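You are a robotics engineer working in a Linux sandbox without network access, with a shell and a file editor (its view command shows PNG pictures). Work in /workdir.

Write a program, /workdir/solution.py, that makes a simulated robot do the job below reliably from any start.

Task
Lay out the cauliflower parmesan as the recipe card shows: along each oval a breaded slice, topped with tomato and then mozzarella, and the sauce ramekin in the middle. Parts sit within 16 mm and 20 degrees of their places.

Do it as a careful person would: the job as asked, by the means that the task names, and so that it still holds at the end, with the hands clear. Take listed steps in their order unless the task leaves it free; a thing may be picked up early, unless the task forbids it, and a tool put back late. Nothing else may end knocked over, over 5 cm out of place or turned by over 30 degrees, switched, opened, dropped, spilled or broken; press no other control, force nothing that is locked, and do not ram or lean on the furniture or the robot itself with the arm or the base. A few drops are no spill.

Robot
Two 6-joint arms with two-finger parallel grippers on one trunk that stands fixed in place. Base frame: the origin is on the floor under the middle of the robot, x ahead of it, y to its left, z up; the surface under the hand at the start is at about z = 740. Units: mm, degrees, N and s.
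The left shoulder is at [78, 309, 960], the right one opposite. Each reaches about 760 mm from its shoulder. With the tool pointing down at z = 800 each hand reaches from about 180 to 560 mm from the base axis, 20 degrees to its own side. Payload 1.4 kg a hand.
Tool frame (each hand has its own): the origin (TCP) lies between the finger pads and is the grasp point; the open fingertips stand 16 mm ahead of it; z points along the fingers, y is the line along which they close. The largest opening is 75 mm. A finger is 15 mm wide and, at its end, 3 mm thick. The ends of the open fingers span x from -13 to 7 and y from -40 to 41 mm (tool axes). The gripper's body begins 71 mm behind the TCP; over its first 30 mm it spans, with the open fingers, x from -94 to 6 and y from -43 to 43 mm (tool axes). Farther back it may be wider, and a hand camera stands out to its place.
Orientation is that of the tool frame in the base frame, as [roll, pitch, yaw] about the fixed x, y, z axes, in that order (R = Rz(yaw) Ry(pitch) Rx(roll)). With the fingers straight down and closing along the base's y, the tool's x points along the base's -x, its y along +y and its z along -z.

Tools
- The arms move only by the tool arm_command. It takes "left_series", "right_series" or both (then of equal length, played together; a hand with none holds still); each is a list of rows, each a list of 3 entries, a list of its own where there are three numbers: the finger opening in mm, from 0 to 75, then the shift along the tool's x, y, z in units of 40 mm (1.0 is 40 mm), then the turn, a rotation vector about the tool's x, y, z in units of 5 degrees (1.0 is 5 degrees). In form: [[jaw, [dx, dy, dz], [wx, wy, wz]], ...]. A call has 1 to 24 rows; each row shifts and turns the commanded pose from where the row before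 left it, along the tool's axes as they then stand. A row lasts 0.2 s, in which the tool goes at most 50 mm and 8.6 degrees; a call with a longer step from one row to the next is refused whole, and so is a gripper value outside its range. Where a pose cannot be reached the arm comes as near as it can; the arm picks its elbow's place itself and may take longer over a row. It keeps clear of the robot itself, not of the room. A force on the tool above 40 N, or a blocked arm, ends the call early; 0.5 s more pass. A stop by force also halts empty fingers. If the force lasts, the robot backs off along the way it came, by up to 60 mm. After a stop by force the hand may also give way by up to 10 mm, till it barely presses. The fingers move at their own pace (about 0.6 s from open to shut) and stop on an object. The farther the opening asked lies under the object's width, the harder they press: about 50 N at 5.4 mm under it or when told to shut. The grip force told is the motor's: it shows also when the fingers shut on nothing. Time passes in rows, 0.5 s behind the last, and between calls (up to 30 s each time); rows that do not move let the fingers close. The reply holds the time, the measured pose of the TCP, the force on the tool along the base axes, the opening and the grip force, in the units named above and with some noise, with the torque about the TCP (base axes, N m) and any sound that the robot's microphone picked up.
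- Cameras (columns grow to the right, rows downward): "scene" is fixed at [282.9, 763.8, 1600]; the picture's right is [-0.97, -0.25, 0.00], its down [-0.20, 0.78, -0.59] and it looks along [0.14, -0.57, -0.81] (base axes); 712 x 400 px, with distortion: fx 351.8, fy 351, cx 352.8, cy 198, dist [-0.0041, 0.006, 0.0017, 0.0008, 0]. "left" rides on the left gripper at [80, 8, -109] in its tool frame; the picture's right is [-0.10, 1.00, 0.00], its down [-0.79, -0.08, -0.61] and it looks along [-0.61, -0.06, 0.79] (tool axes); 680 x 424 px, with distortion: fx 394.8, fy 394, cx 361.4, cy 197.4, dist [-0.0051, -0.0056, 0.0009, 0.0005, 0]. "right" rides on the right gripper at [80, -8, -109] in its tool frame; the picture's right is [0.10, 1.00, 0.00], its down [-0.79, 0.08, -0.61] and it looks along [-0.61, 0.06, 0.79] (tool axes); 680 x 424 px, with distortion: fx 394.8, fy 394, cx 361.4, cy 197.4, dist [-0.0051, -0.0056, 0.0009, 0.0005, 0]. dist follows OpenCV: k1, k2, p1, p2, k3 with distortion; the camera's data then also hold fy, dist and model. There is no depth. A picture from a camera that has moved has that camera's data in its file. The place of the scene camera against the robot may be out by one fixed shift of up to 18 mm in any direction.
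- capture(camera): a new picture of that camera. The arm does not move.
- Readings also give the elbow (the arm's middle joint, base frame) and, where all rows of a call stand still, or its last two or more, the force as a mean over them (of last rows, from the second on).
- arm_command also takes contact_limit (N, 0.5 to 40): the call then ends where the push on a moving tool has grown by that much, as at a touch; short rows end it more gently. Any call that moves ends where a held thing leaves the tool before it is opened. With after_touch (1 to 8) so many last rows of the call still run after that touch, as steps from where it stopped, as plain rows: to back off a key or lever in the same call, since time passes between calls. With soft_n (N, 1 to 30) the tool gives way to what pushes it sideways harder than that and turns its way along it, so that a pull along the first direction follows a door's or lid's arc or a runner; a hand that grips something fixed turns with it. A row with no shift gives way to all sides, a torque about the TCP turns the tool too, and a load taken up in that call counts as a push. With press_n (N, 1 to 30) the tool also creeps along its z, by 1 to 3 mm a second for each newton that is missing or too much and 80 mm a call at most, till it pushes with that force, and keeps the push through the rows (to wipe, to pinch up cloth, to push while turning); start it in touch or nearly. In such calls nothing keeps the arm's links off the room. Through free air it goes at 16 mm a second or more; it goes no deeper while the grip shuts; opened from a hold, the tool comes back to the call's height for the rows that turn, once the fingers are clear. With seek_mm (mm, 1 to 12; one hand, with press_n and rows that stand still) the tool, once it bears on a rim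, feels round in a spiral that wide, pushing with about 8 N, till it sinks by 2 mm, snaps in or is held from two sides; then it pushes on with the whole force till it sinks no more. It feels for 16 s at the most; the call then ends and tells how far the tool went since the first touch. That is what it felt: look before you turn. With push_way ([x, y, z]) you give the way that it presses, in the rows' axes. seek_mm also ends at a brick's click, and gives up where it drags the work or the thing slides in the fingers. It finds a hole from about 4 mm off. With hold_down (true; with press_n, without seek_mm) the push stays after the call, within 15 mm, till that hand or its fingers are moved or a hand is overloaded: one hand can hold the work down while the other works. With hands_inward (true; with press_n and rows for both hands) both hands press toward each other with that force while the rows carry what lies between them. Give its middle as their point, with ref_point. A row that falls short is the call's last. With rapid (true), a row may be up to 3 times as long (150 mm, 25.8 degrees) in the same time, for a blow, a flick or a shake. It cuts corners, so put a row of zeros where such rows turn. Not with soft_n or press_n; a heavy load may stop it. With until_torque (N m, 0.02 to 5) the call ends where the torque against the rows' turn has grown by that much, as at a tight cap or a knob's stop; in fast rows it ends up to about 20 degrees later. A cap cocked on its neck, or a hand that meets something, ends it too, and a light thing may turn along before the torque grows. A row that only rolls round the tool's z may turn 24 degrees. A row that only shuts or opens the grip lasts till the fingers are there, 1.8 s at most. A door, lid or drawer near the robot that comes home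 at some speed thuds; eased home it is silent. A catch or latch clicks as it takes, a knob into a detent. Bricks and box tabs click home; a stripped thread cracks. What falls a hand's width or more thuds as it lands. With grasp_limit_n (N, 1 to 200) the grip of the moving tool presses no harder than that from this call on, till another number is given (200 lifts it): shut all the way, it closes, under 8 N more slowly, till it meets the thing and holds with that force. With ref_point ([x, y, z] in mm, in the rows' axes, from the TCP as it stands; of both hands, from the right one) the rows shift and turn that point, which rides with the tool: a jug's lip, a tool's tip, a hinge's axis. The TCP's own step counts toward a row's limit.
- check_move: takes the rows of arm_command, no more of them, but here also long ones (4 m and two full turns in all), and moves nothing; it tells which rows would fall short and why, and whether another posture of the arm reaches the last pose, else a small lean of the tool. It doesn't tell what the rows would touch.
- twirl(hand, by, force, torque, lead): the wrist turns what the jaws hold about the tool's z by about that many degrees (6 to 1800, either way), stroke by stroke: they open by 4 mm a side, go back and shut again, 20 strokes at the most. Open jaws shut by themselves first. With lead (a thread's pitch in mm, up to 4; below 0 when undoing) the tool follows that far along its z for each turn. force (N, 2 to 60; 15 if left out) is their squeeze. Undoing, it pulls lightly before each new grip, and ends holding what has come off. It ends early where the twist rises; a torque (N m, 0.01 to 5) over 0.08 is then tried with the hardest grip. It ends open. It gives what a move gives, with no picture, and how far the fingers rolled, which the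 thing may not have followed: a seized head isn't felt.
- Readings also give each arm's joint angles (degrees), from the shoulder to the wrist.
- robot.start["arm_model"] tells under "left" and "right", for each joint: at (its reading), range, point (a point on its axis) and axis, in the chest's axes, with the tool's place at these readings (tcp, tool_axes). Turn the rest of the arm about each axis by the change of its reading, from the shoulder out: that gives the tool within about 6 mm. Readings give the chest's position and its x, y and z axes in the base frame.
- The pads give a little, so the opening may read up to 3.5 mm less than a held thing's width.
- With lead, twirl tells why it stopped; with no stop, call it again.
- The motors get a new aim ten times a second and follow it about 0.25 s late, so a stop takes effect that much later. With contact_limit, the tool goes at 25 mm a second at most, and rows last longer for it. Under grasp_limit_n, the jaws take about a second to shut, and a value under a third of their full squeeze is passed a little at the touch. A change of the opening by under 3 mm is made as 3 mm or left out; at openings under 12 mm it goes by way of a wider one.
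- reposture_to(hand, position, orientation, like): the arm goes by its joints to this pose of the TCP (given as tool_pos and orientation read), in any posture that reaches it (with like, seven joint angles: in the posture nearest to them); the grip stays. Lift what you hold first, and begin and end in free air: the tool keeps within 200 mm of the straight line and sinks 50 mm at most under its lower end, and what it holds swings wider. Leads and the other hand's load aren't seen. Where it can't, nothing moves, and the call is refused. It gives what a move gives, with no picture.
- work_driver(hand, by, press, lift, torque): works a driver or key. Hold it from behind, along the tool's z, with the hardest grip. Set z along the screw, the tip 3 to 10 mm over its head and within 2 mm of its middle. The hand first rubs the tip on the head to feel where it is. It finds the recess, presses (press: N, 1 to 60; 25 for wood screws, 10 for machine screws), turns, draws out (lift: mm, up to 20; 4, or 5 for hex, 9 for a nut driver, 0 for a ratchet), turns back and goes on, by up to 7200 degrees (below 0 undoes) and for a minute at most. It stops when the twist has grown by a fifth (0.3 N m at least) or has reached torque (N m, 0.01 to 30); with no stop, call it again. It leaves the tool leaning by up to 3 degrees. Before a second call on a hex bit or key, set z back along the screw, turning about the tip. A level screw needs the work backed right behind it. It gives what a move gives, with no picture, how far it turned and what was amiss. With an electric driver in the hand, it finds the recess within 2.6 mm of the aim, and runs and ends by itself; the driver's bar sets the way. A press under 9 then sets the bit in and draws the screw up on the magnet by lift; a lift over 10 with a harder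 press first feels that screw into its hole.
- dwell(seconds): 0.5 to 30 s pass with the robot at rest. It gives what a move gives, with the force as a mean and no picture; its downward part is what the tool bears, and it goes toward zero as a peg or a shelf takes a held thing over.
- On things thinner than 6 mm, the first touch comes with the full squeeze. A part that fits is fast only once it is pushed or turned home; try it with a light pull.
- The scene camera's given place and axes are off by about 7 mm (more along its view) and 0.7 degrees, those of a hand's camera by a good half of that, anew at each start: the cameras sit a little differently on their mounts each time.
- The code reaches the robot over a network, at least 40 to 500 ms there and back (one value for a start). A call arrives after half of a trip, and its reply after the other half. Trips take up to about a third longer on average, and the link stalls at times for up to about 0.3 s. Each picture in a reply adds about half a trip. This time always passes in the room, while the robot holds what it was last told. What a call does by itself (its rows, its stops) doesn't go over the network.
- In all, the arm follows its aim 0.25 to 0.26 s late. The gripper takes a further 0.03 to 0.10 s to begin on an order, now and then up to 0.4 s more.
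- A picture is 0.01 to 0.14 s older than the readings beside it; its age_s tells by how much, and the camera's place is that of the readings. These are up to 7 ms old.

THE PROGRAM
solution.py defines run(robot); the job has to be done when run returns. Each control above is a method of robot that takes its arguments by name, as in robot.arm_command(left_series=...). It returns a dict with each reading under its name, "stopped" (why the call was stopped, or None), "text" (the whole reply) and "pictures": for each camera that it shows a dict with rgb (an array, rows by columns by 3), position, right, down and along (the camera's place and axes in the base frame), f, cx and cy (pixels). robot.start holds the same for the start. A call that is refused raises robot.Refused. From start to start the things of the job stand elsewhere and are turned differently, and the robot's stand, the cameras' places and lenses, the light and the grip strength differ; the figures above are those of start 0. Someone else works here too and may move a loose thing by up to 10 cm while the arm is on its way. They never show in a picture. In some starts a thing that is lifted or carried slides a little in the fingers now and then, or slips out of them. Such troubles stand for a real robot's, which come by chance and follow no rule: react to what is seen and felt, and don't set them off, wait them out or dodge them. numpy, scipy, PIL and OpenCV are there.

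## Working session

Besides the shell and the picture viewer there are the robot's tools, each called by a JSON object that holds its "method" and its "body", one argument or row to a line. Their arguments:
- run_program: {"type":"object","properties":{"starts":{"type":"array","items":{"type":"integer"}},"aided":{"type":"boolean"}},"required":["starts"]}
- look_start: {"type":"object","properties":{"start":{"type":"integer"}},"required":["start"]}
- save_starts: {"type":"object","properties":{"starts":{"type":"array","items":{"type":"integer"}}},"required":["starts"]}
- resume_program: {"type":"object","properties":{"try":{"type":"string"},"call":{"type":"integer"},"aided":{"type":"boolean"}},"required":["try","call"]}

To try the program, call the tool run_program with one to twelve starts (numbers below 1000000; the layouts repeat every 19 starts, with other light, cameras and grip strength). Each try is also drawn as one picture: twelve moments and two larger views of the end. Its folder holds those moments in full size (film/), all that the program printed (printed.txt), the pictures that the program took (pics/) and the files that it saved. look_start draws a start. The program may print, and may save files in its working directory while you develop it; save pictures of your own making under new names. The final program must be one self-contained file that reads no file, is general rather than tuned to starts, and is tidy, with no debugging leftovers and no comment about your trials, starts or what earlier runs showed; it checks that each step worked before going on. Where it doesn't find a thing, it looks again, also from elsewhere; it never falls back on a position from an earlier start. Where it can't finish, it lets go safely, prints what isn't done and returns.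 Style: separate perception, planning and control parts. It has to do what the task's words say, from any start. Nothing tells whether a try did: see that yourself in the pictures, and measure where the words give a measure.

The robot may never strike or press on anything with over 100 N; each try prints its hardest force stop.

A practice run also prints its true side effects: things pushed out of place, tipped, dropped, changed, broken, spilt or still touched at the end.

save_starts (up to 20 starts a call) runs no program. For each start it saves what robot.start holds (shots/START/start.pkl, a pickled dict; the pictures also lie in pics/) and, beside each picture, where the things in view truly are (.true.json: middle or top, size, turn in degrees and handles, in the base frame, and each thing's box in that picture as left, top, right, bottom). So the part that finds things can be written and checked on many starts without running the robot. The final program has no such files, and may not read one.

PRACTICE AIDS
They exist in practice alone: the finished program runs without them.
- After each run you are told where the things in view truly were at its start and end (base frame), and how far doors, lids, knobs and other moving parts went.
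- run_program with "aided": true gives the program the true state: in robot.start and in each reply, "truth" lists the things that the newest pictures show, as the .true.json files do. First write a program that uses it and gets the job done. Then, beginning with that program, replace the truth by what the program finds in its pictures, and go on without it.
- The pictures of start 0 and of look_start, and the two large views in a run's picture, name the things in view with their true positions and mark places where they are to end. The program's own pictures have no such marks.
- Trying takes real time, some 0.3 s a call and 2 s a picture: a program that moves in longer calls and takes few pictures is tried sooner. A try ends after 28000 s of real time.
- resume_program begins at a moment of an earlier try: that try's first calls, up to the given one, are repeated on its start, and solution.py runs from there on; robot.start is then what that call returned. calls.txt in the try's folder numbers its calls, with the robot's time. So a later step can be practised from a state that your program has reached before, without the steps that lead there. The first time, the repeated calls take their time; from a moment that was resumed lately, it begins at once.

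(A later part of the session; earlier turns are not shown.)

```bash
cd /workdir && sed -n 520,1000p solution.py
```

```text
    def __init__(self, picture):
        self.focal = np.array([picture["f"], picture.get("fy", picture["f"])])
        self.middle = np.array([picture["cx"], picture["cy"]])
        self.distortion = np.array(picture.get("dist", np.zeros(5)))
        self.shape = np.shape(picture["rgb"])[:2]

    def project(self, points, position, axes):
        local = (points - position) @ axes
        depth = np.maximum(local[..., 2], 1.0)
        x, y = local[..., 0] / depth, local[..., 1] / depth
        k1, k2, p1, p2, k3 = self.distortion
        r2 = np.minimum(x * x + y * y, 2.0)
        gain = 1 + r2 * (k1 + r2 * (k2 + r2 * k3))
        xy = np.clip(x * y, -1, 1)
        bent = np.stack([x * gain + 2 * p1 * xy + p2 * (r2 + 2 * np.minimum(x * x, 2)),
                         y * gain + 2 * p2 * xy + p1 * (r2 + 2 * np.minimum(y * y, 2))], -1)
        return bent * self.focal + self.middle

    def normals(self, points, tangents, position, axes):
        """Pixels of the points of a curve, and the curve's unit normals in the picture."""
        pixels = self.project(points, position, axes)
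        along = self.project(points + 0.2 * tangents, position, axes) - pixels
        along /= np.linalg.norm(along, axis=-1, keepdims=True) + 1e-9
        return pixels, np.stack([-along[..., 1], along[..., 0]], -1)

    def hidden(self, mount, opening, load):
        """1 at the pixels that the gripper and its load (points in the tool frame) cover, else 0."""
        mask = np.zeros(self.shape, np.uint8)
        finger = np.vstack([FINGER_EDGE, FINGER_ROOT])
        for shape in (on_finger(finger, opening, 1), on_finger(finger, opening, -1), PALM, load):
            if shape is not None:
                corners = np.round(np.clip(self.project(shape, *mount), -3000, 3000)).astype(np.int32)
                cv2.fillPoly(mask, [cv2.convexHull(corners) if shape is load else corners], 1)
        return cv2.dilate(mask, np.ones((9, 9), np.uint8))


def plainness(offsets):
    """From 0 to 1: how well a camera shows what lies at these offsets from it; near and steep is best."""
    distance = np.linalg.norm(offsets, axis=-1)
    return np.clip((-offsets[..., 2] / distance - 0.3) / 0.5, 0, 1) * np.clip((720 - distance) / 500, 0, 1) ** 0.5


class View:
    """A hand camera's picture, with the arm's state.

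    `logs` are the logarithms of red, green and blue, whose steps are the same in sun and
    shade; they are NaN where the gripper hides the view.
    """

    def __init__(self, picture, model, drive, opening, load=None):
        self.model, self.drive, self.opening, self.load = model, drive, opening, load
        self.lens = Lens(picture)
        self.joints = model.joints_at(picture)
        self.rgb = np.asarray(picture["rgb"])
        self.refresh()

    def refresh(self):
        """Take over the newest calibration."""
        self.position, self.axes = self.model.camera(self.joints, self.drive)
        self.logs = np.log(cv2.GaussianBlur(self.rgb.astype(np.float32), (0, 0), 0.9) + 8)
        self.logs[self.lens.hidden(self.model.mount(), self.opening, self.load) > 0] = np.nan

    def project(self, points):
        return self.lens.project(points, self.position, self.axes)

    def colours(self, points):
        return sample(self.logs, self.project(points))

    def shows(self, points):
        """How plainly it shows these points; 0 where it doesn't."""
        return np.isfinite(self.colours(points)[..., 0]) * plainness(points - self.position)

    def behind(self, points, things):
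        """Which points are covered by any of the things."""
        covered = np.zeros(len(points), bool)
        for thing in things:
            for z in np.linspace(thing.z, thing.top, 3):
                share = (z - points[:, 2:]) / (self.position[2] - points[:, 2:])
                crossing = points + share * (self.position - points)
                covered |= (share[:, 0] >= 0) & (thing.gap(crossing[:, :2]) < 1)
        return covered


def locate_fingers(views):
    """Where the TCP lies in the camera's frame, from the fingers' edges in views of a bright ground."""
    view = views[-1]
    bright = np.mean([v.rgb.max(2) / np.percentile(v.rgb.max(2), 90) for v in views], 0)
    bright = np.log(cv2.GaussianBlur(bright, (0, 0), 0.8) + 0.12)
    position, axes = view.model.given_mount
    points, tangents = [], []
    for sign in (1, -1):
        corners = on_finger(FINGER_EDGE, view.opening, sign)
        for start, end, count in zip(corners, corners[1:], (6, 6, 8, 4, 4, 8, 4)):
            points += [start + (end - start) * (k + 1) / (count + 1) for k in range(count)]
            tangents += [sign * (end - start) / np.linalg.norm(end - start)] * count
    points, tangents = np.array(points), np.array(tangents)

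    _, outward = view.lens.normals(points, tangents, position, axes)
    shifts = np.array(list(itertools.product(range(-12, 13), range(-12, 13), range(-12, 13, 2)))) @ axes.T
    pixels = view.lens.project(points - shifts[:, None], position, axes)
    contrast = sample(bright, pixels + 2.5 * outward) - sample(bright, pixels - 2.5 * outward)
    shift = shifts[np.tanh(contrast / 0.6).mean(1).argmax()]

    for reach in (5, 3, 3):
        pixels, outward = view.lens.normals(points, tangents, position + shift, axes)
        steps = np.arange(-reach - 1, reach + 1.01, 0.25)
        profile = np.exp(sample(bright, pixels[:, None] + steps[:, None] * outward[:, None]))
        slope = profile[:, 8:] - profile[:, :-8]
        weight = np.clip(slope - 0.6 * slope.max(1, keepdims=True), 0, None) + 1e-9
        edges = pixels + (weight @ steps[4:-4] / weight.sum(1))[:, None] * outward

        def misfit(trial):
            return ((view.lens.project(points, position + trial, axes) - edges) * outward).sum(1)

        fit = least_squares(misfit, shift, loss="cauchy", f_scale=0.7)
        shift = fit.x
    return -axes.T @ (position + shift) if np.mean(np.abs(fit.fun) < 1) > 0.7 else None


# ======================================================================================
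# Perception: the sheet's pattern, and calibration on it
# ======================================================================================

def pattern_lines(count=60):
    """Points and tangents of the lines printed on the sheet, in its own frame."""
    around = heading(np.arange(count) * 360.0 / count)
    rings = [(centre, OVAL_AXES) for centre in OVAL_CENTRES] + [((0, 0), (CIRCLE_RADIUS,) * 2)]
    points = np.vstack([centre + around * axes for centre, axes in rings])
    tangents = np.vstack([turned(around, 90) * axes for _, axes in rings])
    return points, tangents / np.linalg.norm(tangents, axis=1, keepdims=True)


PATTERN, PATTERN_TANGENTS = pattern_lines()


@dataclass
class Sighting:
    """A camera's pose in the sheet's frame, and how firmly the picture fixes it."""
    model: ArmModel
    joints: np.ndarray
    drive: np.ndarray
    position: np.ndarray
    axes: np.ndarray
    firmness: np.ndarray
    count: int
    share: float
    stay: int = 0

    def sheet(self, near_yaw):
        """The sheet's pose by the arm's present calibration."""
        position, axes = self.model.camera(self.joints, self.drive)
        to_base = axes @ self.axes.T
        yaw = near_yaw + wrap(bearing(to_base[:2, 0]) - near_yaw)
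        return Pan(SHEET_SIZE, (position - to_base @ self.position)[:2], yaw)


# How far the camera may be from where it is thought to be, in the sheet's frame: shift and turn.
UNCALIBRATED, CALIBRATED = np.array([15, 15, 15, 3, 3, 3.0]), np.array([6, 6, 2, 0.3, 0.3, 1.5])


def fit_pattern(view, sheet, slack, things=()):
    """Fit the camera's pose to the printed lines, beginning where `sheet` would show them."""
    green = view.logs[..., 1].copy()
    to_sheet = turn(2, -sheet.yaw)
    first = to_sheet @ (view.position - at_height(sheet.xy, FLOOR_Z)), to_sheet @ view.axes
    keep = ~view.behind(at_height(sheet.place(PATTERN), FLOOR_Z), things)
    points, tangents = at_height(PATTERN[keep], 0.0), at_height(PATTERN_TANGENTS[keep], 0.0)
    change = np.zeros(6)

    def pose(trial):
        return first[0] + trial[:3], from_vector(trial[3:]) @ first[1]

    for reach, scale in ((14, 4.0), (10, 2.5), (6, 1.5), (4, 0.8), (3, 0.5)):
        pixels, normals = view.lens.normals(points, tangents, *pose(change))
        steps = np.arange(-reach - 4, reach + 4.01, 0.5)
        profile = sample(green, pixels[:, None] + steps[:, None] * normals[:, None])
        depth = np.nan_to_num(np.minimum(profile[:, :-16], profile[:, 16:]) - profile[:, 8:-8], nan=-1.0)
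        steps = steps[8:-8]
        liking = np.minimum(depth, 0.3) + 0.1 * depth - 0.1 * np.abs(steps) / reach
        best = steps[liking.argmax(1)]
        near = np.where(np.abs(steps - best[:, None]) <= 2.5, depth, -1.0)
        weight = np.clip(near - 0.5 * near.max(1, keepdims=True), 0, None) + 1e-9
        found = near.max(1) > 0.07
        if found.sum() < 20:
            return None
        lines = (pixels + (weight @ steps / weight.sum(1))[:, None] * normals)[found]

        def misfit(trial):
            return ((view.lens.project(points[found], *pose(trial)) - lines) * normals[found]).sum(1)

        for _ in range(4):
            error = misfit(change)
            slope = np.column_stack([(misfit(change + 0.01 * unit) - error) / 0.01 for unit in np.eye(6)])
            trust = 1 / (scale ** 2 + error ** 2) ** 2 * scale ** 2
            firmness = 0.3 * slope.T @ (trust[:, None] * slope)
            prior = np.diag(1 / slack ** 2)
            change -= np.linalg.solve(firmness + prior, 0.3 * slope.T @ (trust * error) + prior @ change)

    count = int((np.abs(misfit(change)) < 1).sum())
    in_sight = np.isfinite(profile).all(1).sum()
    return Sighting(view.model, view.joints, view.drive, *pose(change), firmness, count, count / max(in_sight, 1))


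def sheet_guesses(view, around, half, yaws, count=4):
    """The sheet's poses whose pattern best matches thin dark lines on a light ground."""
    step = 3.0
    green = np.nan_to_num(view.logs[..., 1], nan=0.0)
    ground = cv2.morphologyEx(green, cv2.MORPH_CLOSE, cv2.getStructuringElement(cv2.MORPH_ELLIPSE, (9, 9)))
    light = (ground > np.percentile(green[green > 0], 95) - 1.1) & (green > 0)
    lines = cv2.GaussianBlur(np.clip((ground - green - 0.06) / 0.15, 0, 1) * light, (0, 0), 1.5)
    places = around + grid(half + 160, half + 160, step)
    places = places.reshape(round(len(places) ** 0.5), -1, 2)
    from_above = np.nan_to_num(sample(lines, view.project(at_height(places, FLOOR_Z))))
    from_above = cv2.GaussianBlur(from_above, (0, 0), 1.3) - cv2.GaussianBlur(from_above, (0, 0), 4.0)
    guesses = []
    for yaw, scale in itertools.product(yaws, (0.92, 1.0, 1.08)):
        stencil = np.zeros((121, 121), np.float32)
        np.add.at(stencil, tuple(np.round(turned(PATTERN, yaw) * scale / step).astype(int).T[::-1] + 60), 1)
        match = cv2.filter2D(from_above, -1, stencil, borderType=cv2.BORDER_CONSTANT)
        best = np.unravel_index(match.argmax(), match.shape)
        guesses.append((match[best], Pan(SHEET_SIZE, places[best], yaw)))
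    return [sheet for _, sheet in sorted(guesses, key=lambda guess: -guess[0])[:count]]


def best_sighting(view, guesses, slack, things=(), least=50):
    """The fit that finds most of the lines, if it finds enough of them."""
    fits = [fit_pattern(view, sheet, slack, things) for sheet in guesses]
    good = [fit for fit in fits if fit and fit.count >= least and fit.share > 0.65]
    return max(good, key=lambda fit: fit.count, default=None)


class Calibration:
    """Fits both arms' errors and the sheet's pose to all sightings of the pattern.

    The time between two moves of the sheet is a stay; each stay has a pose of its own.
    Landmarks, things seen from several sides, carry the fit to where the sheet is not.
    """

    NOISE = np.diag([0.7, 0.7, 0.7, 0.13, 0.13, 0.13]) ** 2
    MOVED = 30.0

    def __init__(self, models):
        self.models = list(models)
        self.sightings, self.stays, self.fingers, self.landmarks = [], [], {}, []

    @property
    def sheet(self):
        return Pan(SHEET_SIZE, self.stays[-1][:2], self.stays[-1][2]) if self.stays else None

    def count(self, model):
        return sum(sighting.model is model for sighting in self.sightings)

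    def add_fingers(self, model, tcp_in_camera):
        self.fingers[model] = tcp_in_camera
        self._adopt(self._solve(self.sightings, self.stays))

    def add_landmarks(self, tracks):
        """Each track is one round thing, as a list of the views of one arm with what they found."""
        for track in tracks:
            z = track[0][1].z + track[0][1].kind.height / 2
            rows = [(view.joints, view.drive, (at_height(found.xy, z) - view.position) @ view.axes)
                    for view, found in track]
            self.landmarks.append((track[0][0].model, z, *(np.array(column) for column in zip(*rows))))
        self._adopt(self._solve(self.sightings, self.stays))

    def add(self, sighting):
        seen = sighting.sheet(self.stays[-1][2] if self.stays else -45.0)
        sightings = self.sightings + [sighting]
        sighting.stay = len(self.stays)
        fit = self._solve(sightings, self.stays + [np.r_[seen.xy, seen.yaw]])
        if self.stays:
            sighting.stay -= 1
            unmoved = self._solve(sightings, self.stays)
            if 2 * (unmoved.cost - fit.cost) < self.MOVED:
                fit = unmoved
            else:
                sighting.stay += 1
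        self.sightings = sightings
        self._adopt(fit)

    def _adopt(self, fit):
        errors, stays = self._split(fit.x)
        for model, own in zip(self.models, errors):
            model.errors = own
        self.stays = list(stays)

    def _split(self, unknowns):
        size = len(self.models) * len(ArmModel.USUAL)
        return unknowns[:size].reshape(len(self.models), -1), unknowns[size:].reshape(-1, 3)

    def _whitener(self, firmness):
        values, vectors = np.linalg.eigh(np.linalg.solve(np.eye(6) + firmness @ self.NOISE, firmness))
        return (vectors * np.sqrt(np.clip(values, 0, None))).T

    def _solve(self, sightings, stays):
        groups = []
        for model in self.models:
            rows = [(s.joints, s.drive, s.position, s.axes, self._whitener(s.firmness), s.stay)
                    for s in sightings if s.model is model]
            groups.append([np.array(column) for column in zip(*rows)])

        def misfit(unknowns):
            all_errors, poses = self._split(unknowns)
            parts = []
            for model, errors, group in zip(self.models, all_errors, groups):
                parts.append((errors - model.USUAL) / model.SPREAD)
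                if model in self.fingers:
                    shift, axes = model.mount(errors)
                    parts.append((-axes.T @ shift - self.fingers[model]) / [0.3, 0.3, 0.6])
                if group:
                    joints, drive, seen_position, seen_axes, whitener, stay = group
                    position, axes = model.camera(joints, drive, errors)
                    to_sheet = turn(2, -poses[stay, 2])
                    shift = apply(to_sheet, position - at_height(poses[stay, :2], FLOOR_Z)) - seen_position
                    spin = to_vector(to_sheet @ axes @ transposed(seen_axes))
                    parts.append(apply(whitener, np.hstack([shift, spin])).ravel())
            for model, z, joints, drive, rays in self.landmarks:
                position, axes = model.camera(joints, drive, all_errors[self.models.index(model)])
                rays = apply(axes, rays)
                reach = (z - position[:, 2:]) / rays[:, 2:]
                xy = position[:, :2] + reach * rays[:, :2]
                parts.append(((xy - xy.mean(0)) * plainness(rays)[:, None]).ravel())
            return np.concatenate(parts)

        begin = np.concatenate([model.errors for model in self.models] + list(stays))
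        return least_squares(misfit, begin, loss="soft_l1", f_scale=3.0, max_nfev=12, ftol=1e-4, x_scale="jac")


# ======================================================================================
# Perception: parts and trays
# ======================================================================================

def outline_normals(outline):
    along = np.roll(outline, -1, 0) - np.roll(outline, 1, 0)
    return turned(along, -90) / np.linalg.norm(along, axis=1, keepdims=True)


def mean_of_seen(values):
    count = np.isfinite(values).sum(-1)
    return np.where(count > 0, np.nansum(values, -1) / np.maximum(count, 1), np.nan)


def edge_score(views, kind, middles, axes, gap, every=1):
    """How well things at these poses explain the pictures: 1 for a clear edge all round, 0 for none."""
    return np.max([cue_score(views, kind, cue, middles, axes, gap, every) for cue in kind.cues], 0)


def cue_score(views, kind, cue, middles, axes, gap, every):
    """The score fades where less than 60 % of the outline is in sight.

    The edge of a plain thing counts only as far as it is steeper than the shading inside it.
    """
    normals = at_height(outline_normals(kind.outline)[::every], 0.0) @ transposed(axes)
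    waist = middles[..., None, :] + at_height(kind.outline[::every], 0.0) @ transposed(axes)
    total, count, seen = 0.0, 0.0, False
    for view in views:
        near_side = (((view.position - waist) * normals).sum(-1, keepdims=True) > 0) & cue.shows_side
        points = waist + np.where(near_side, 1 - kind.height / 2, kind.height / 2 - 0.5) * axes[..., None, :, 2]
        depths = (-1, 1, 3, 5) if kind.plain else (-1, 1)
        outside, inside, *deeper = (view.colours(points - depth * gap * normals) @ cue.channel for depth in depths)
        shading = 1.5 * np.fmax(deeper[1] - deeper[0], 0) if deeper else 0.0
        step = np.tanh((inside - outside - shading) / cue.contrast)
        weight = np.isfinite(step) * plainness(waist - view.position)
        total = total + (np.nan_to_num(step) * weight).sum(-1)
        count = count + weight.sum(-1)
        seen = seen | (weight > 0)
    return total / np.maximum(count, 1e-6) * np.minimum(seen.mean(-1) / 0.6, 1)


def best_pose(views, guess, turns, half, step, *gaps):
    """The best of the level shifts of a guess, on a grid, and of these turns."""
    middles, yaws = guess.middle + at_height(grid(half, half, step), 0.0), guess.yaw + np.array(turns)
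    scores = np.mean([[edge_score(views, guess.kind, middles, thing_axes(yaw, guess.slope), gap) for yaw in yaws]
                      for gap in gaps], 0)
    turn_index, place_index = np.unravel_index(scores.argmax(), scores.shape)
    return replace(guess, xy=middles[place_index, :2], yaw=wrap(yaws[turn_index]), score=float(scores.max()))


def refine(view, guess):
    """The best pose within a few millimetres; for a slice, both ways round are tried."""
    if guess.kind.round:
        found = best_pose([view], guess, [0], 5, 1.0, 1.5)
        return replace(best_pose([view], found, [0], 1.5, 0.3, 0.7), score=found.score)
    rough = best_pose([view], guess, range(0, 360, 12), 12, 4.0, 5.0)
    ways = [best_pose([view], rough, range(way - 12, way + 13, 4), 8, 2.0, 3.0) for way in (0, 180)]
    return max((best_pose([view], way, range(-3, 4), 2.1, 0.7, 1.5, 4.5) for way in ways), key=attrgetter("score"))


def fit_freely(views, guess):
    """The best pose at any height and slope; random poses are drawn ever closer round the best ones."""
    pose, spread = np.r_[guess.middle, guess.yaw, 0, 0], np.diag([7, 7, 8, 10, 0.25, 0.25]) ** 2
    for gap in np.linspace(5, 1.5, 12):
        poses = CHANCE.multivariate_normal(pose, spread, 400)
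        scores = edge_score(views, guess.kind, poses[:, :3], thing_axes(poses[:, 3], poses[:, 4:]), gap)
        best = poses[np.argsort(0.3 * (poses[:, 4:] ** 2).sum(1) - scores)[:40]]
        pose, spread = best.mean(0), 1.5 * np.cov(best.T)
    return replace(guess, xy=pose[:2], z=pose[2] - guess.kind.height / 2, yaw=pose[3], slope=pose[4:],
                   score=scores.max())


def top_colour(view, xy, z, radius=11.0):
    """Redness and yellowness (logarithms of ratios) of the ground round `xy` at height `z`."""
    colours = view.colours(at_height(xy[..., None, :] + circle(radius, 6), z))
    return [mean_of_seen(colours @ mix) for mix in ((1, -1, 0), (0, 1, -1))]


def has_colour(kind, red, yellow):
    if kind is MOZZARELLA:
        return (np.abs(red - 0.05) < 0.2) & (np.abs(yellow - 0.15) < 0.25)
    if kind in (SLICE, RAW_SLICE):
        return (yellow > 0.3) & (np.abs(red - 0.2) < 0.35)
    return red > 0.4


def find_in(view, like, places, leniency=0.0):
    """All things that one view shows near any of `places` with the kind, height and slope of `like`, clearest first."""
    kind, top = like.kind, like.z + min(like.kind.height, 28)
    places = places[view.shows(at_height(places, top)) > 0.1]
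    places = places[has_colour(kind, *top_colour(view, places, top))]
    if not len(places):
        return []
    middles, gap = at_height(places, like.middle[2]), 3.0 if kind.round else 6.0
    scores = np.max([edge_score([view], kind, middles, thing_axes(yaw, like.slope), gap, 2)
                     for yaw in ([0] if kind.round else range(0, 180, 30))], 0)
    candidates = []
    while scores.max() > 0.35 and len(candidates) < 12:
        best = places[scores.argmax()]
        candidates.append(refine(view, replace(like, xy=best)))
        scores[np.linalg.norm(places - best, axis=1) < (30 if candidates[-1].score > 0.8 else 14)] = -1
    found, least = [], 0.62 - max(leniency, 0.15 * np.any(like.slope))
    for thing in distinct(candidates):
        if thing.score > least:
            red, yellow = top_colour(view, thing.xy, top)
            found.append(replace(thing, redness=red if has_colour(kind, red, yellow) else np.inf))
    return found


def clearest_first(things):
    return sorted(things, key=attrgetter("score"), reverse=True)


def distinct(things):
    """Only the clearest of those on one spot, clearest first."""
    kept = []
    for thing in clearest_first(things):
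        if all(thing.distance(other) > 35 for other in kept):
            kept.append(thing)
    return kept


def shows_tomato_held(view):
    """Whether the middle of where the load should be is red."""
    middle = view.load.mean(0)
    pixels = view.lens.project(middle + 0.4 * (view.load - middle), *view.model.mount())
    return np.nanmedian(np.log(sample(view.rgb, pixels) + 8) @ (1, -1, 0)) > 0.5


def find_tracks(views, like, places, spread=9.0, leniency=0.0):
    """Group what the views find; a track lists the views of one thing, each with what it found."""
    finds = [(view, thing) for view in views for thing in find_in(view, like, places, leniency)]
    tracks = []
    while finds:
        groups = [[find for find in finds if find[1].distance(thing) < spread] for _, thing in finds]
        tracks.append(max(groups, key=lambda group: sum(thing.score for _, thing in group)))
        finds = [find for find in finds if find[1].distance(tracks[-1][0][1]) > 25]
    return tracks


def sight_of(view, thing):
    """How plainly a view shows a thing; 0 if much of its outline is out of sight."""
    shown = view.shows(at_height(thing.outline, thing.top))
    return shown.mean() if (shown > 0).mean() > 0.7 else 0.0


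def find(views, like, places, witnesses=1, leniency=0.0):
    """The things on which enough views agree, the best attested first."""
    things = []
    for track in find_tracks(views, like, places, leniency=leniency):
        found = [thing for _, thing in track]
        weights = np.array([(sight_of(view, thing) + 0.05) * thing.score ** 2 for view, thing in track])
        xy = weights @ [thing.xy for thing in found] / weights.sum()
```

```bash
cd /workdir && sed -n 1000,1480p solution.py
```

```text
        xy = weights @ [thing.xy for thing in found] / weights.sum()
        ways = heading(np.array([thing.yaw for thing in found]))
        axis = bearing(weights @ heading(2 * bearing(ways))) / 2
        yaw = wrap(axis + 180 * (weights @ ways @ heading(axis) < 0))
        redness = [thing.redness for thing in found if np.isfinite(thing.redness)] or [like.redness]
        thing = replace(like, xy=xy, yaw=yaw, redness=float(np.median(redness)))
        could_see = sum(sight_of(view, thing) > 0.3 for view in views)
        thing.score = sum(thing.score for thing in found) / max(could_see, len(found))
        if len(found) >= witnesses and thing.score > 0.25:
            things.append(thing)
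    return clearest_first(things)


def find_lying(world, views, kind, places):
    """The things of a kind that lie free on the ground."""
    found = find(views, Thing(kind, places[0]), places, witnesses=2)
    return [replace(thing, z=world.ground(thing.xy)) for thing in found if not world.supports(thing)]


def find_fallen(world, views, kind, places):
    """The things of a kind in any pose, also on others or leaning on them."""
    things = []
    for z in FLOOR_Z + np.array([4, 16, 30]):
        for guess in find(views, Thing(kind, places[0], z=z), places, leniency=0.15)[:8]:
            thing = fit_freely(views, guess)
            ground, supports = world.ground(thing.xy), world.supports(thing)
            level = min([ground] + supports, key=lambda level: abs(level - thing.z))
            looks_level = abs(level - thing.z) < 7 and np.linalg.norm(thing.slope) < 0.12
            if looks_level or not supports or thing.z < ground - 3:
                thing = best_pose(views, replace(thing, z=level, slope=(0, 0)), [0], 6, 1.0, 1.5)
            if sum(sight_of(view, thing) > 0.2 for view in views) > 1:
                things.append(thing)
    return clearest_first(things)


def tray_outline():
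    half_x, half_y = np.array(TRAY_SIZE) / 2
    xs, ys = np.linspace(20 - half_x, half_x - 20, 14), np.linspace(20 - half_y, half_y - 20, 10)
    return np.array([(half_x, y) for y in ys] + [(x, half_y) for x in xs[::-1]]
                    + [(-half_x, y) for y in ys[::-1]] + [(x, -half_y) for x in xs])


TRAY = Kind("tray", 2, tray_outline(), RIM_Z - TABLE_Z, (Cue((-1, 0, 1), 0.25, False),), round=False)


def find_tray(views, around, half):
    """The pale tray on the wooden table whose middle is within `half` of `around`."""
    found = best_pose(views, Thing(TRAY, around, z=TABLE_Z), range(-90, 90, 5), half, 10.0, 10.0)
    for half, step, spin in ((12, 4.0, 1.5), (4.5, 1.5, 0.5)):
        found = best_pose(views, found, spin * np.arange(-3, 4), half, step, step + 1.5)
    return Pan(TRAY_SIZE, found.xy, found.yaw) if found.score > 0.45 else None


# ======================================================================================
# Planning
# ======================================================================================

TRAVEL_Z = 820.0        # of the TCP: the fingertips pass over a finished stack
LEANS = np.arange(-20.0, 51.0, 5.0)
PAD = np.array([-0.5, 0.0, 10.5])       # the middle of where the fingers press, in the tool frame
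ALLOWED_SHIFT, ALLOWED_TURN = 16.0, 20.0
RELAY_COST = 4.0

# A finger's corners as (x, thickness, z) in the tool frame.
FINGER_CORNERS = np.array([(6.5, 3, 16), (-5.5, 3, 16), (-13, 4.5, 6), (6.5, 6, -5), (-23, 6, -5), (6.5, 10, -20),
                           (-38, 10, -20), (6.5, 17, -35), (-60, 17, -35), (6.5, 25, -50), (-94, 10, -45)])


@dataclass(frozen=True)
class Hold:
    """A way to take a part. All but the plain one are for parts that have fallen into cramped places."""
    along: float = 0.0      # from a slice's middle
    higher: float = 0.0
    margin: float = 19.0    # by which the fingers open wider than the part

    @property
    def cost(self):
        return (self.along / 11) ** 2 + (self.higher / 2.2) ** 2 + (19 - self.margin) / 3

    def width(self, kind):
        return kind.width + 0.55 * min(self.along, 0)

    def opening(self, kind):
        return min(self.width(kind) + self.margin, 75.0)


def holds_for(kind):
    shifts = ([0], [0, 3]) if kind.round else ([0, -22, 22], [0, 4, 8])
    return [Hold(*way) for way in itertools.product(*shifts, [19, 10])]


def hand_shape(opening):
    """Points on the fingers, the gripper's body and the camera, in the tool frame."""
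    fingers = [on_finger(FINGER_CORNERS, opening, sign) for sign in (1, -1)]
    body = list(itertools.product((-94, 6), (-43, 43), (-71, -100)))
    camera = list(itertools.product((66, 96), (-22, 0, 22), (-124, -96)))
    return np.vstack(fingers + [body, camera])


def travel_height(kind=None):
    return TRAVEL_Z + (kind.tip_height if kind else 0.0)


def gently(steps):
    """Shares of a way, from 0 to 1, that begin and end slowly and grow by 1 / `steps` at the most."""
    return (1 - np.cos(np.linspace(0, np.pi, int(1.5 * steps) + 3))) / 2


def sweep(start, goal, side, step):
    """Poses from one to another; the wrist goes straight, or in a bow that keeps the hand off the robot."""
    ends = np.array([start, goal])
    wrists = ends[:, :3] - frame(ends)[1] @ WRIST_TO_TCP
    rolls = wrap(ends[:, 3] - bearing(wrists - arm_base(side)))
    shares = gently(max(np.linalg.norm(wrists[1] - wrists[0]) / step, abs(rolls[1] - rolls[0]) / 6,
                        abs(goal[4] - start[4]) / 4))
    lean = start[4] + shares * (goal[4] - start[4])
    for bow in np.arange(0.0, 161.0, 20.0):
        wrist = wrists[0] + np.outer(shares, wrists[1] - wrists[0]) + np.outer(np.sin(np.pi * shares), [bow, 0, 0])
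        yaw = rolls[0] + shares * (rolls[1] - rolls[0]) + bearing(wrist - arm_base(side))
        poses = hand_pose(wrist + hand_axes(yaw, lean) @ WRIST_TO_TCP, yaw, lean)
        room = body_room(carried(hand_shape(75.0), poses)).min(-1)
        if room.min() > min(room[0], room[-1], 40) - 6:
            break
    return poses


def parking_pose(side):
    return np.array([170.0, 560.0, 950.0, 68.0, 0.0] if side > 0 else [260.0, -470.0, 950.0, -40.0, 0.0])


def viewpoint(world, arm, xy, z, worth, heights, tried=(), like=None):
    """The pose from which the arm's camera best shows the points, each weighed by its worth.

    It differs from the poses `tried` and resembles the pose `like`. A hand that holds
    something keeps its lean.
    """
    count, side = 6000, arm.model.side
    points = at_height(xy, z)
    aim = points[CHANCE.choice(len(points), count, p=worth / worth.sum())]
    yaw = bearing(aim - arm_base(side)) + CHANCE.uniform(-110, 110, count)
    lean = np.full(count, arm.pose[4]) if arm.held else CHANCE.uniform(-5, 35, count)
    axes, mount = hand_axes(yaw, lean), arm.model.mount()
    pixel = CHANCE.uniform((-0.5, -0.35, 1), (0.5, 0.05, 1), (count, 3))
    ray, to_camera = apply(axes, pixel @ mount[1].T), axes @ mount[0]
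    height = CHANCE.uniform(*heights, count) + to_camera[:, 2] - z
    poses = hand_pose(aim + ray * (height / ray[:, 2])[:, None] - to_camera, yaw, lean)

    poses = poses[joint_room(inverse(*frame(poses), side)) > 8]
    hand = carried(hand_shape(75.0), poses)
    apart = np.min([np.linalg.norm(hand[..., :2] - part[:2], axis=-1)
                    for part in (arm_base(-side), parking_pose(-side))], (0, 2))
    poses = poses[(world.leeway(hand).min(1) > 0) & (body_room(hand).min(1) > 20) & (apart > 200)]
    if not len(poses):
        return None
    pixels = arm.lens.project(from_hand(points, poses), *mount)
    in_sight = sample(arm.lens.hidden(mount, arm.opening, arm.load), pixels) < 0.5
    in_sight &= (np.abs(pixels / arm.lens.shape[::-1] - 0.5) < 0.47).all(-1)
    merit = (in_sight * plainness(points - carried(mount[0][None], poses))) @ worth / worth.sum()
    if merit.max() == 0:
        return None
    merit /= merit.max()

    def unlikeness(pose):
        offset = poses - pose
        offset[:, 3] = wrap(offset[:, 3])
        return np.linalg.norm(offset / [300, 300, 300, 70, 35], axis=1)

    if len(tried):
        merit *= 0.4 + np.minimum(np.min([unlikeness(pose) for pose in tried], 0), 1)
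    if like is not None:
        merit -= 0.12 * unlikeness(like)
    return poses[merit.argmax()]


@dataclass
class Transfer:
    """One hand takes a part at the pose `pick` and sets it on `place` at the pose `put`."""
    hand: str
    part: Thing
    place: Thing
    pick: np.ndarray
    put: np.ndarray
    opening: float
    cost: float


def shortfall(value, wanted, unit):
    return (np.maximum(wanted - value, 0) / unit) ** 2


def reach_room(side, poses, over):
    """Degrees left to the joints' limits at these poses and over them, with the elbow at rest."""
    low, high = inverse(*frame(poses), side), inverse(*frame(over), side)
    high[..., ELBOW] = low[..., ELBOW]
    return np.minimum(joint_room(low), joint_room(high))


def hand_costs(world, side, part, poses, levels, hold):
    """How awkward these poses are for a hand that has a part whose foot is at these levels."""
    kind = part.kind
    closing = [on_finger(FINGER_CORNERS[:2], hold.width(kind) + more, sign) for more in (-2, 6) for sign in (1, -1)]
    shape = np.vstack([hand_shape(hold.opening(kind))] + closing)
    over = at_least(poses, travel_height(kind))
    room = reach_room(side, poses, over)
    roll = wrap(poses[:, 3] - bearing(poses[:, :3] - arm_base(side)))
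    costs = np.where(room > 3, shortfall(room, 14, 7) + ((poses[:, 4] - 5) / 28) ** 2 + (roll / 180) ** 2, np.inf)
    for batch in np.array_split(np.flatnonzero(room > 3), len(poses) // 2000 + 1):
        points = carried(shape, poses[batch])
        clearance = world.clearance(points, levels[batch, None], part).min(-1)
        off_body = np.minimum(body_room(points), body_room(carried(shape, over[batch]))).min(-1)
        costs[batch] += (shortfall(clearance, 9, 3) + shortfall(off_body, 10, 5)
                         + np.maximum(-world.leeway(points).min(-1), 0) / 10
                         + np.where(np.minimum(clearance, off_body) < -6, np.inf, 0))
    return costs


def grip_poses(world, side, part, places, hold):
    """Poses of a hand that has a part at these places, and their costs; by place, way round, turn and lean.

    The fingers reach down to the lower side of a part that leans, but they rather take it by its level sides.
    A grip that has been tried costs more.
    """
    kind = part.kind
    xy, z, yaw, slope = (np.array([getattr(place, name) for place in places], float)[:, None, None, None]
                         for name in ("xy", "z", "yaw", "slope"))
    along = hold.along * heading(yaw)
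    turns = np.arange(0.0, 360.0, 10.0)[None] if kind.round else np.array([[0.0], [180.0]])
    yaw, lean = np.broadcast_arrays(yaw + turns[..., None], LEANS)
    axes = hand_axes(yaw, lean)
    cant = np.abs((slope * axes[..., :2, 1]).sum(-1))
    level = np.maximum(z + (slope * along).sum(-1) - cant * kind.width / 2, np.minimum(z, FLOOR_Z))
    tips = at_height(np.broadcast_to(xy + along, level.shape + (2,)), level + kind.tip_height + hold.higher)
    to_tips = np.minimum(axes @ FINGER_CORNERS[0], axes @ FINGER_CORNERS[1]) * [0, 0, 1] + axes @ PAD * [1, 1, 0]
    poses = hand_pose(tips - to_tips, yaw, lean)
    costs = hand_costs(world, side, part, poses.reshape(-1, 5), level.ravel(), hold).reshape(level.shape)
    costs += (cant / 0.15) ** 2
    for tried in world.grips_tried:
        offset = (poses[0, ..., :3] - tried[:3]) / [14, 14, 6]
        costs[0] += 3 * np.exp(-(offset ** 2).sum(-1) - (wrap(yaw[0] - tried[3], 180) / 25) ** 2)
    costs[0] += hold.cost
    return poses, costs


class Grips:
    """How well a hand can hold a part where it lies, and at each of several other places.

    `costs` and `poses` are indexed by place, by the way round that a slice lies in
    the hand, and by lean. A part stays level as long as the last two don't change.
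    """

    def __init__(self, world, hand, part, others):
        self.hand, self.places = hand, [part] + others
        hold = min(holds_for(part.kind), key=lambda hold: grip_poses(world, SIDES[hand], part, [part], hold)[1].min())
        poses, costs = grip_poses(world, SIDES[hand], part, self.places, hold)
        best = costs.argmin(2)[:, :, None]
        self.costs = np.take_along_axis(costs, best, 2)[:, :, 0]
        self.poses = np.take_along_axis(poses, best[..., None], 2)[:, :, 0]
        self.opening = hold.opening(part.kind)

    def costs_from(self, index):
        """The cost of a transfer between one place and each of the others."""
        return (self.costs[index] + self.costs).min((1, 2))

    def transfer(self, goal):
        """From the first place, where the part lies, to another."""
        costs = self.costs[0] + self.costs[goal]
        best = np.unravel_index(costs.argmin(), costs.shape)
        return Transfer(self.hand, self.places[0], self.places[goal],
                        self.poses[0][best], self.poses[goal][best], self.opening, costs[best])


def direct_transfer(world, part, place, hands=SIDES):
    return min((Grips(world, hand, part, [place]).transfer(1) for hand in hands), key=lambda way: way.cost)


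def spare_places(world, part, keep_off):
    """Free places on the pans where a part can be set down for a while."""
    xy = np.vstack([pan.area(14.0 if part.kind.round else 22.0) for pan in world.pans])
    places = []
    for yaw in [0.0] if part.kind.round else np.arange(0.0, 360.0, 15.0):
        outlines = xy[:, None] + turned(part.kind.outline[::2], yaw)
        free = world.clearance(at_height(outlines, FLOOR_Z), FLOOR_Z, part).min(1) > 9
        for place in keep_off:
            free &= place.gap(outlines).min(1) > 14
        places += [Thing(part.kind, point, yaw) for point in xy[free]]
    return places


def route(world, part, place):
    """The first transfer on the best way to a place: straight there, or by a spare place."""
    direct = direct_transfer(world, part, place)
    if direct.cost < RELAY_COST:
        return direct
    spares = spare_places(world, part, [])
    grips = [Grips(world, hand, part, [place] + spares) for hand in SIDES]
    onward = np.min([own.costs_from(1) for own in grips], 0)
    costs = np.array([own.costs_from(0) + onward for own in grips])[:, 2:] + RELAY_COST
    if costs.min(initial=np.inf) >= direct.cost:
        return direct
    hand, index = np.unravel_index(costs.argmin(), costs.shape)
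    return replace(grips[hand].transfer(index + 2), cost=costs.min())


def put_aside(world, thing, place):
    """A transfer that takes a thing out of the way of a place."""
    spares = spare_places(world, thing, [place, thing])
    grips = [Grips(world, hand, thing, spares) for hand in SIDES]
    costs = np.array([own.costs_from(0) + [thing.distance(other) / 100 for other in own.places] for own in grips])
    costs[:, 0] = np.inf
    hand, index = np.unravel_index(costs.argmin(), costs.shape)
    return replace(grips[hand].transfer(index), cost=costs.min())


def places_for(world, kind):
    """Where the card shows the parts of a kind; all slices point the same way."""
    sheet = world.sheet
    if kind is RAMEKIN:
        return [Thing(kind, sheet.xy)]
    z = FLOOR_Z + sum(layer.height for layer in LAYERS[:LAYERS.index(kind)])
    return [Thing(kind, xy, sheet.yaw, z) for xy in sheet.place(OVAL_CENTRES)]


def misplacement(part, place):
    """How far a part is off a place, as a share of what the task allows."""
    spin = 0.0 if part.kind.round else abs(wrap(part.yaw - place.yaw, 180))
    return max(part.distance(place) / ALLOWED_SHIFT, spin / ALLOWED_TURN, abs(part.z - place.z) / 5)


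def sits(world, part, place):
    """Whether it may stay. A part that is easily corrected is held to a closer measure."""
    return misplacement(part, place) < (0.85 if world.above(part) or part.tries > 2 else 0.5)


def open_work(world, kind):
    """The parts of a kind that are not on a place, and the places that have no part."""
    parts, places = world.of_kind(kind), places_for(world, kind)
    return ([part for part in parts if not any(sits(world, part, place) for place in places)],
            [place for place in places if not any(sits(world, part, place) for part in parts)])


def transfer_toward(world, part, place):
    """The next transfer that brings a part nearer to its place, or frees the one or the other."""
    in_the_way = world.above(part) + [thing for thing in world.things if thing is not part
                                      and thing.top > place.z + 5 and thing.gap(place.outline).min() < 0]
    if in_the_way:
        thing = max(in_the_way, key=lambda thing: thing.top)
        while world.above(thing):
            thing = world.above(thing)[0]
        return put_aside(world, thing, place)
    other_way_round = replace(place, yaw=place.yaw + 180)
    if part.distance(place) < 30 and abs(wrap(part.yaw - other_way_round.yaw)) < 45 and part.tries:
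        place, other_way_round = other_way_round, place
    transfer = route(world, part, place)
    if transfer.cost > 4 * RELAY_COST and not part.kind.round:
        transfer = min(transfer, route(world, part, other_way_round), key=lambda way: way.cost)
    return transfer


def next_transfer(world):
    """What to do next, in the card's order; None when all is in place."""
    for kind in RECIPE:
        parts, places = open_work(world, kind)
        if not places:
            continue
        if not parts:
            raise Surprise(f"a {kind.name} is missing")
        costs = np.array([np.min([Grips(world, hand, part, places).costs_from(0)[1:] for hand in SIDES], 0)
                          for part in parts])
        distances = np.array([[part.distance(place) for place in places] for part in parts])
        costs = np.minimum(costs, 2 * RELAY_COST) + (distances / 400) ** 2 - 20 * (distances < 40)
        costs -= 10 * (world.sheet.depth(np.array([part.xy for part in parts])) > 0)[:, None]
        for row, column in sorted(zip(*linear_sum_assignment(costs)), key=lambda pair: costs[pair]):
            transfer = transfer_toward(world, parts[row], places[column])
            if np.isfinite(transfer.cost):
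                return transfer
        raise Failure(f"no hand can bring a {kind.name} to its place")
    return None


# ======================================================================================
# Control
# ======================================================================================

class Arm:
    """Moves one hand to true poses.

    Friction holds a joint until its command leads it by a degree or two, so each command
    is led by that much in the way the joint is to turn. The leads are refined on the go.
    The elbow is the jerkiest joint; it rests while the hand is near the things.
    """

    # One row for turning backward, one for forward. The last two tables count for each unit of lever.
    LEADS = np.array([[-0.42, -0.6, -1.15, -1.3, -1.0, -0.72], [0.42, 0.5, 1.15, 1.1, 1.0, 0.95]])
    LEADS_BY_REACH = np.array([[0, -1.4, 0, 0, 0, 0], [0, 0.65, 0, 0, 0, 0]])
    LEADS_BY_LOAD = np.array([[0, -0.42, -0.1, 0, 0, 0], [0, -0.1, -0.2, 0, 0, 0]])

    def __init__(self, robot, hand):
        self.robot, self.hand, self.partner = robot, hand, None
        self.model, self.lens = ArmModel(hand, robot.start), Lens(robot.start["pictures"][hand])
        self.learnt, self.jaw = np.zeros((2, 6)), 75.0
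        self.held, self.load = None, None
        self.halt(robot.start)

    def _read(self, reply):
        self.angles = reply[self.hand + "_joint angles"]
        base, shoulder, _, elbow, pitch, swing, roll = self.angles
        side = self.model.side
        self.joints = np.array([-side * base, shoulder, elbow, pitch, side * (swing - 90), side * roll])
        self.opening, self.squeeze = reply[self.hand + "_grip_width"], reply[self.hand + "_finger_force"]

    def halt(self, reply):
        """After a stop of either arm, the command is about where the arm stands."""
        self._read(reply)
        self.command, self.rows_played = self.joints, np.inf

    def _tell_command(self):
        """Rows only tell steps, whose sum drifts; this tells the command itself."""
        point, axes = forward(self.command, self.model.side)
        self.rows_played = 0
        try:
            self._read(self.robot.reposture_to(
                hand=self.hand, position=point.tolist(), like=list(self.angles),
                orientation=Rotation.from_matrix(axes).as_euler("xyz", degrees=True).tolist()))
        except self.robot.Refused as refusal:
            print(f"The {self.hand} arm goes on from where it stands: {refusal}")

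    def _leads(self, joints):
        heft = self.held.kind.heft if self.held else 0.0
        return self.LEADS + self.learnt + levers(joints)[0] * (self.LEADS_BY_REACH + heft * self.LEADS_BY_LOAD)

    def _led(self, command, goal, step):
        """The command that brings the joints to a goal by this step; a joint with no step keeps its command."""
        backward, onward = self._leads(goal)
        return np.where(step == 0, command, goal + np.where(step > 0, onward, backward))

    @property
    def drive(self):
        backward, onward = self._leads(self.joints)
        return np.clip(2 * (self.command - self.joints - backward) / (onward - backward) - 1, -1, 1)

    @property
    def pose(self):
        return nearest_pose(*self.model.tool(self.joints, self.drive))

    def holds(self, doubt=False):
        """Whether the part is in the hand. The force on a soft one is too small to be sure of, so it is looked at."""
        if self.held is None:
            return False
        kind = self.held.kind
        if doubt or self.squeeze < 0.8:
            if kind.squash:
                return shows_tomato_held(self.view())
            self._read(self.robot.dwell(seconds=1.5))
        return self.opening > 0.6 * kind.width and self.squeeze > 0.6

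    def _rows(self, start, goal):
        """The rows that take the command from one set of joint angles to another."""
        (point, axes), (next_point, next_axes) = (forward(joints, self.model.side) for joints in (start, goal))
        shift, spin = axes.T @ (next_point - point), to_vector(axes.T @ next_axes)
        if np.linalg.norm(shift) > 48 or np.linalg.norm(spin) > 8.3:
            return self._rows(start, (start + goal) / 2) + self._rows((start + goal) / 2, goal)
        return [[self.jaw, (shift / 40).tolist(), (spin / 5).tolist()]]

    def _play(self, rows, command, rest=2, **options):
        """Play rows that end at `command`, and some that rest; False if they were cut short and may be tried again."""
        rows, done = rows + [[self.jaw, [0, 0, 0], [0, 0, 0]]] * rest, True
        self.command, self.rows_played = command, self.rows_played + len(rows)
        while rows and done:
            reply = self.robot.arm_command(**{self.hand + "_series": rows[:24]}, **options)
            self._read(reply)
            rows, stopped = rows[24:], reply["stopped"]
            done = not stopped and not any("out of reach" in key for key in reply)
        if not done:
            self.halt(reply)
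            if stopped:
                self.partner.halt(reply)
            else:
                self._tell_command()
        if stopped and "left the tool" not in stopped:
            raise Surprise(f"the {self.hand} arm was stopped: {stopped}", self.pose[:2])
        if self.held and not self.holds(doubt=bool(stopped)):
```

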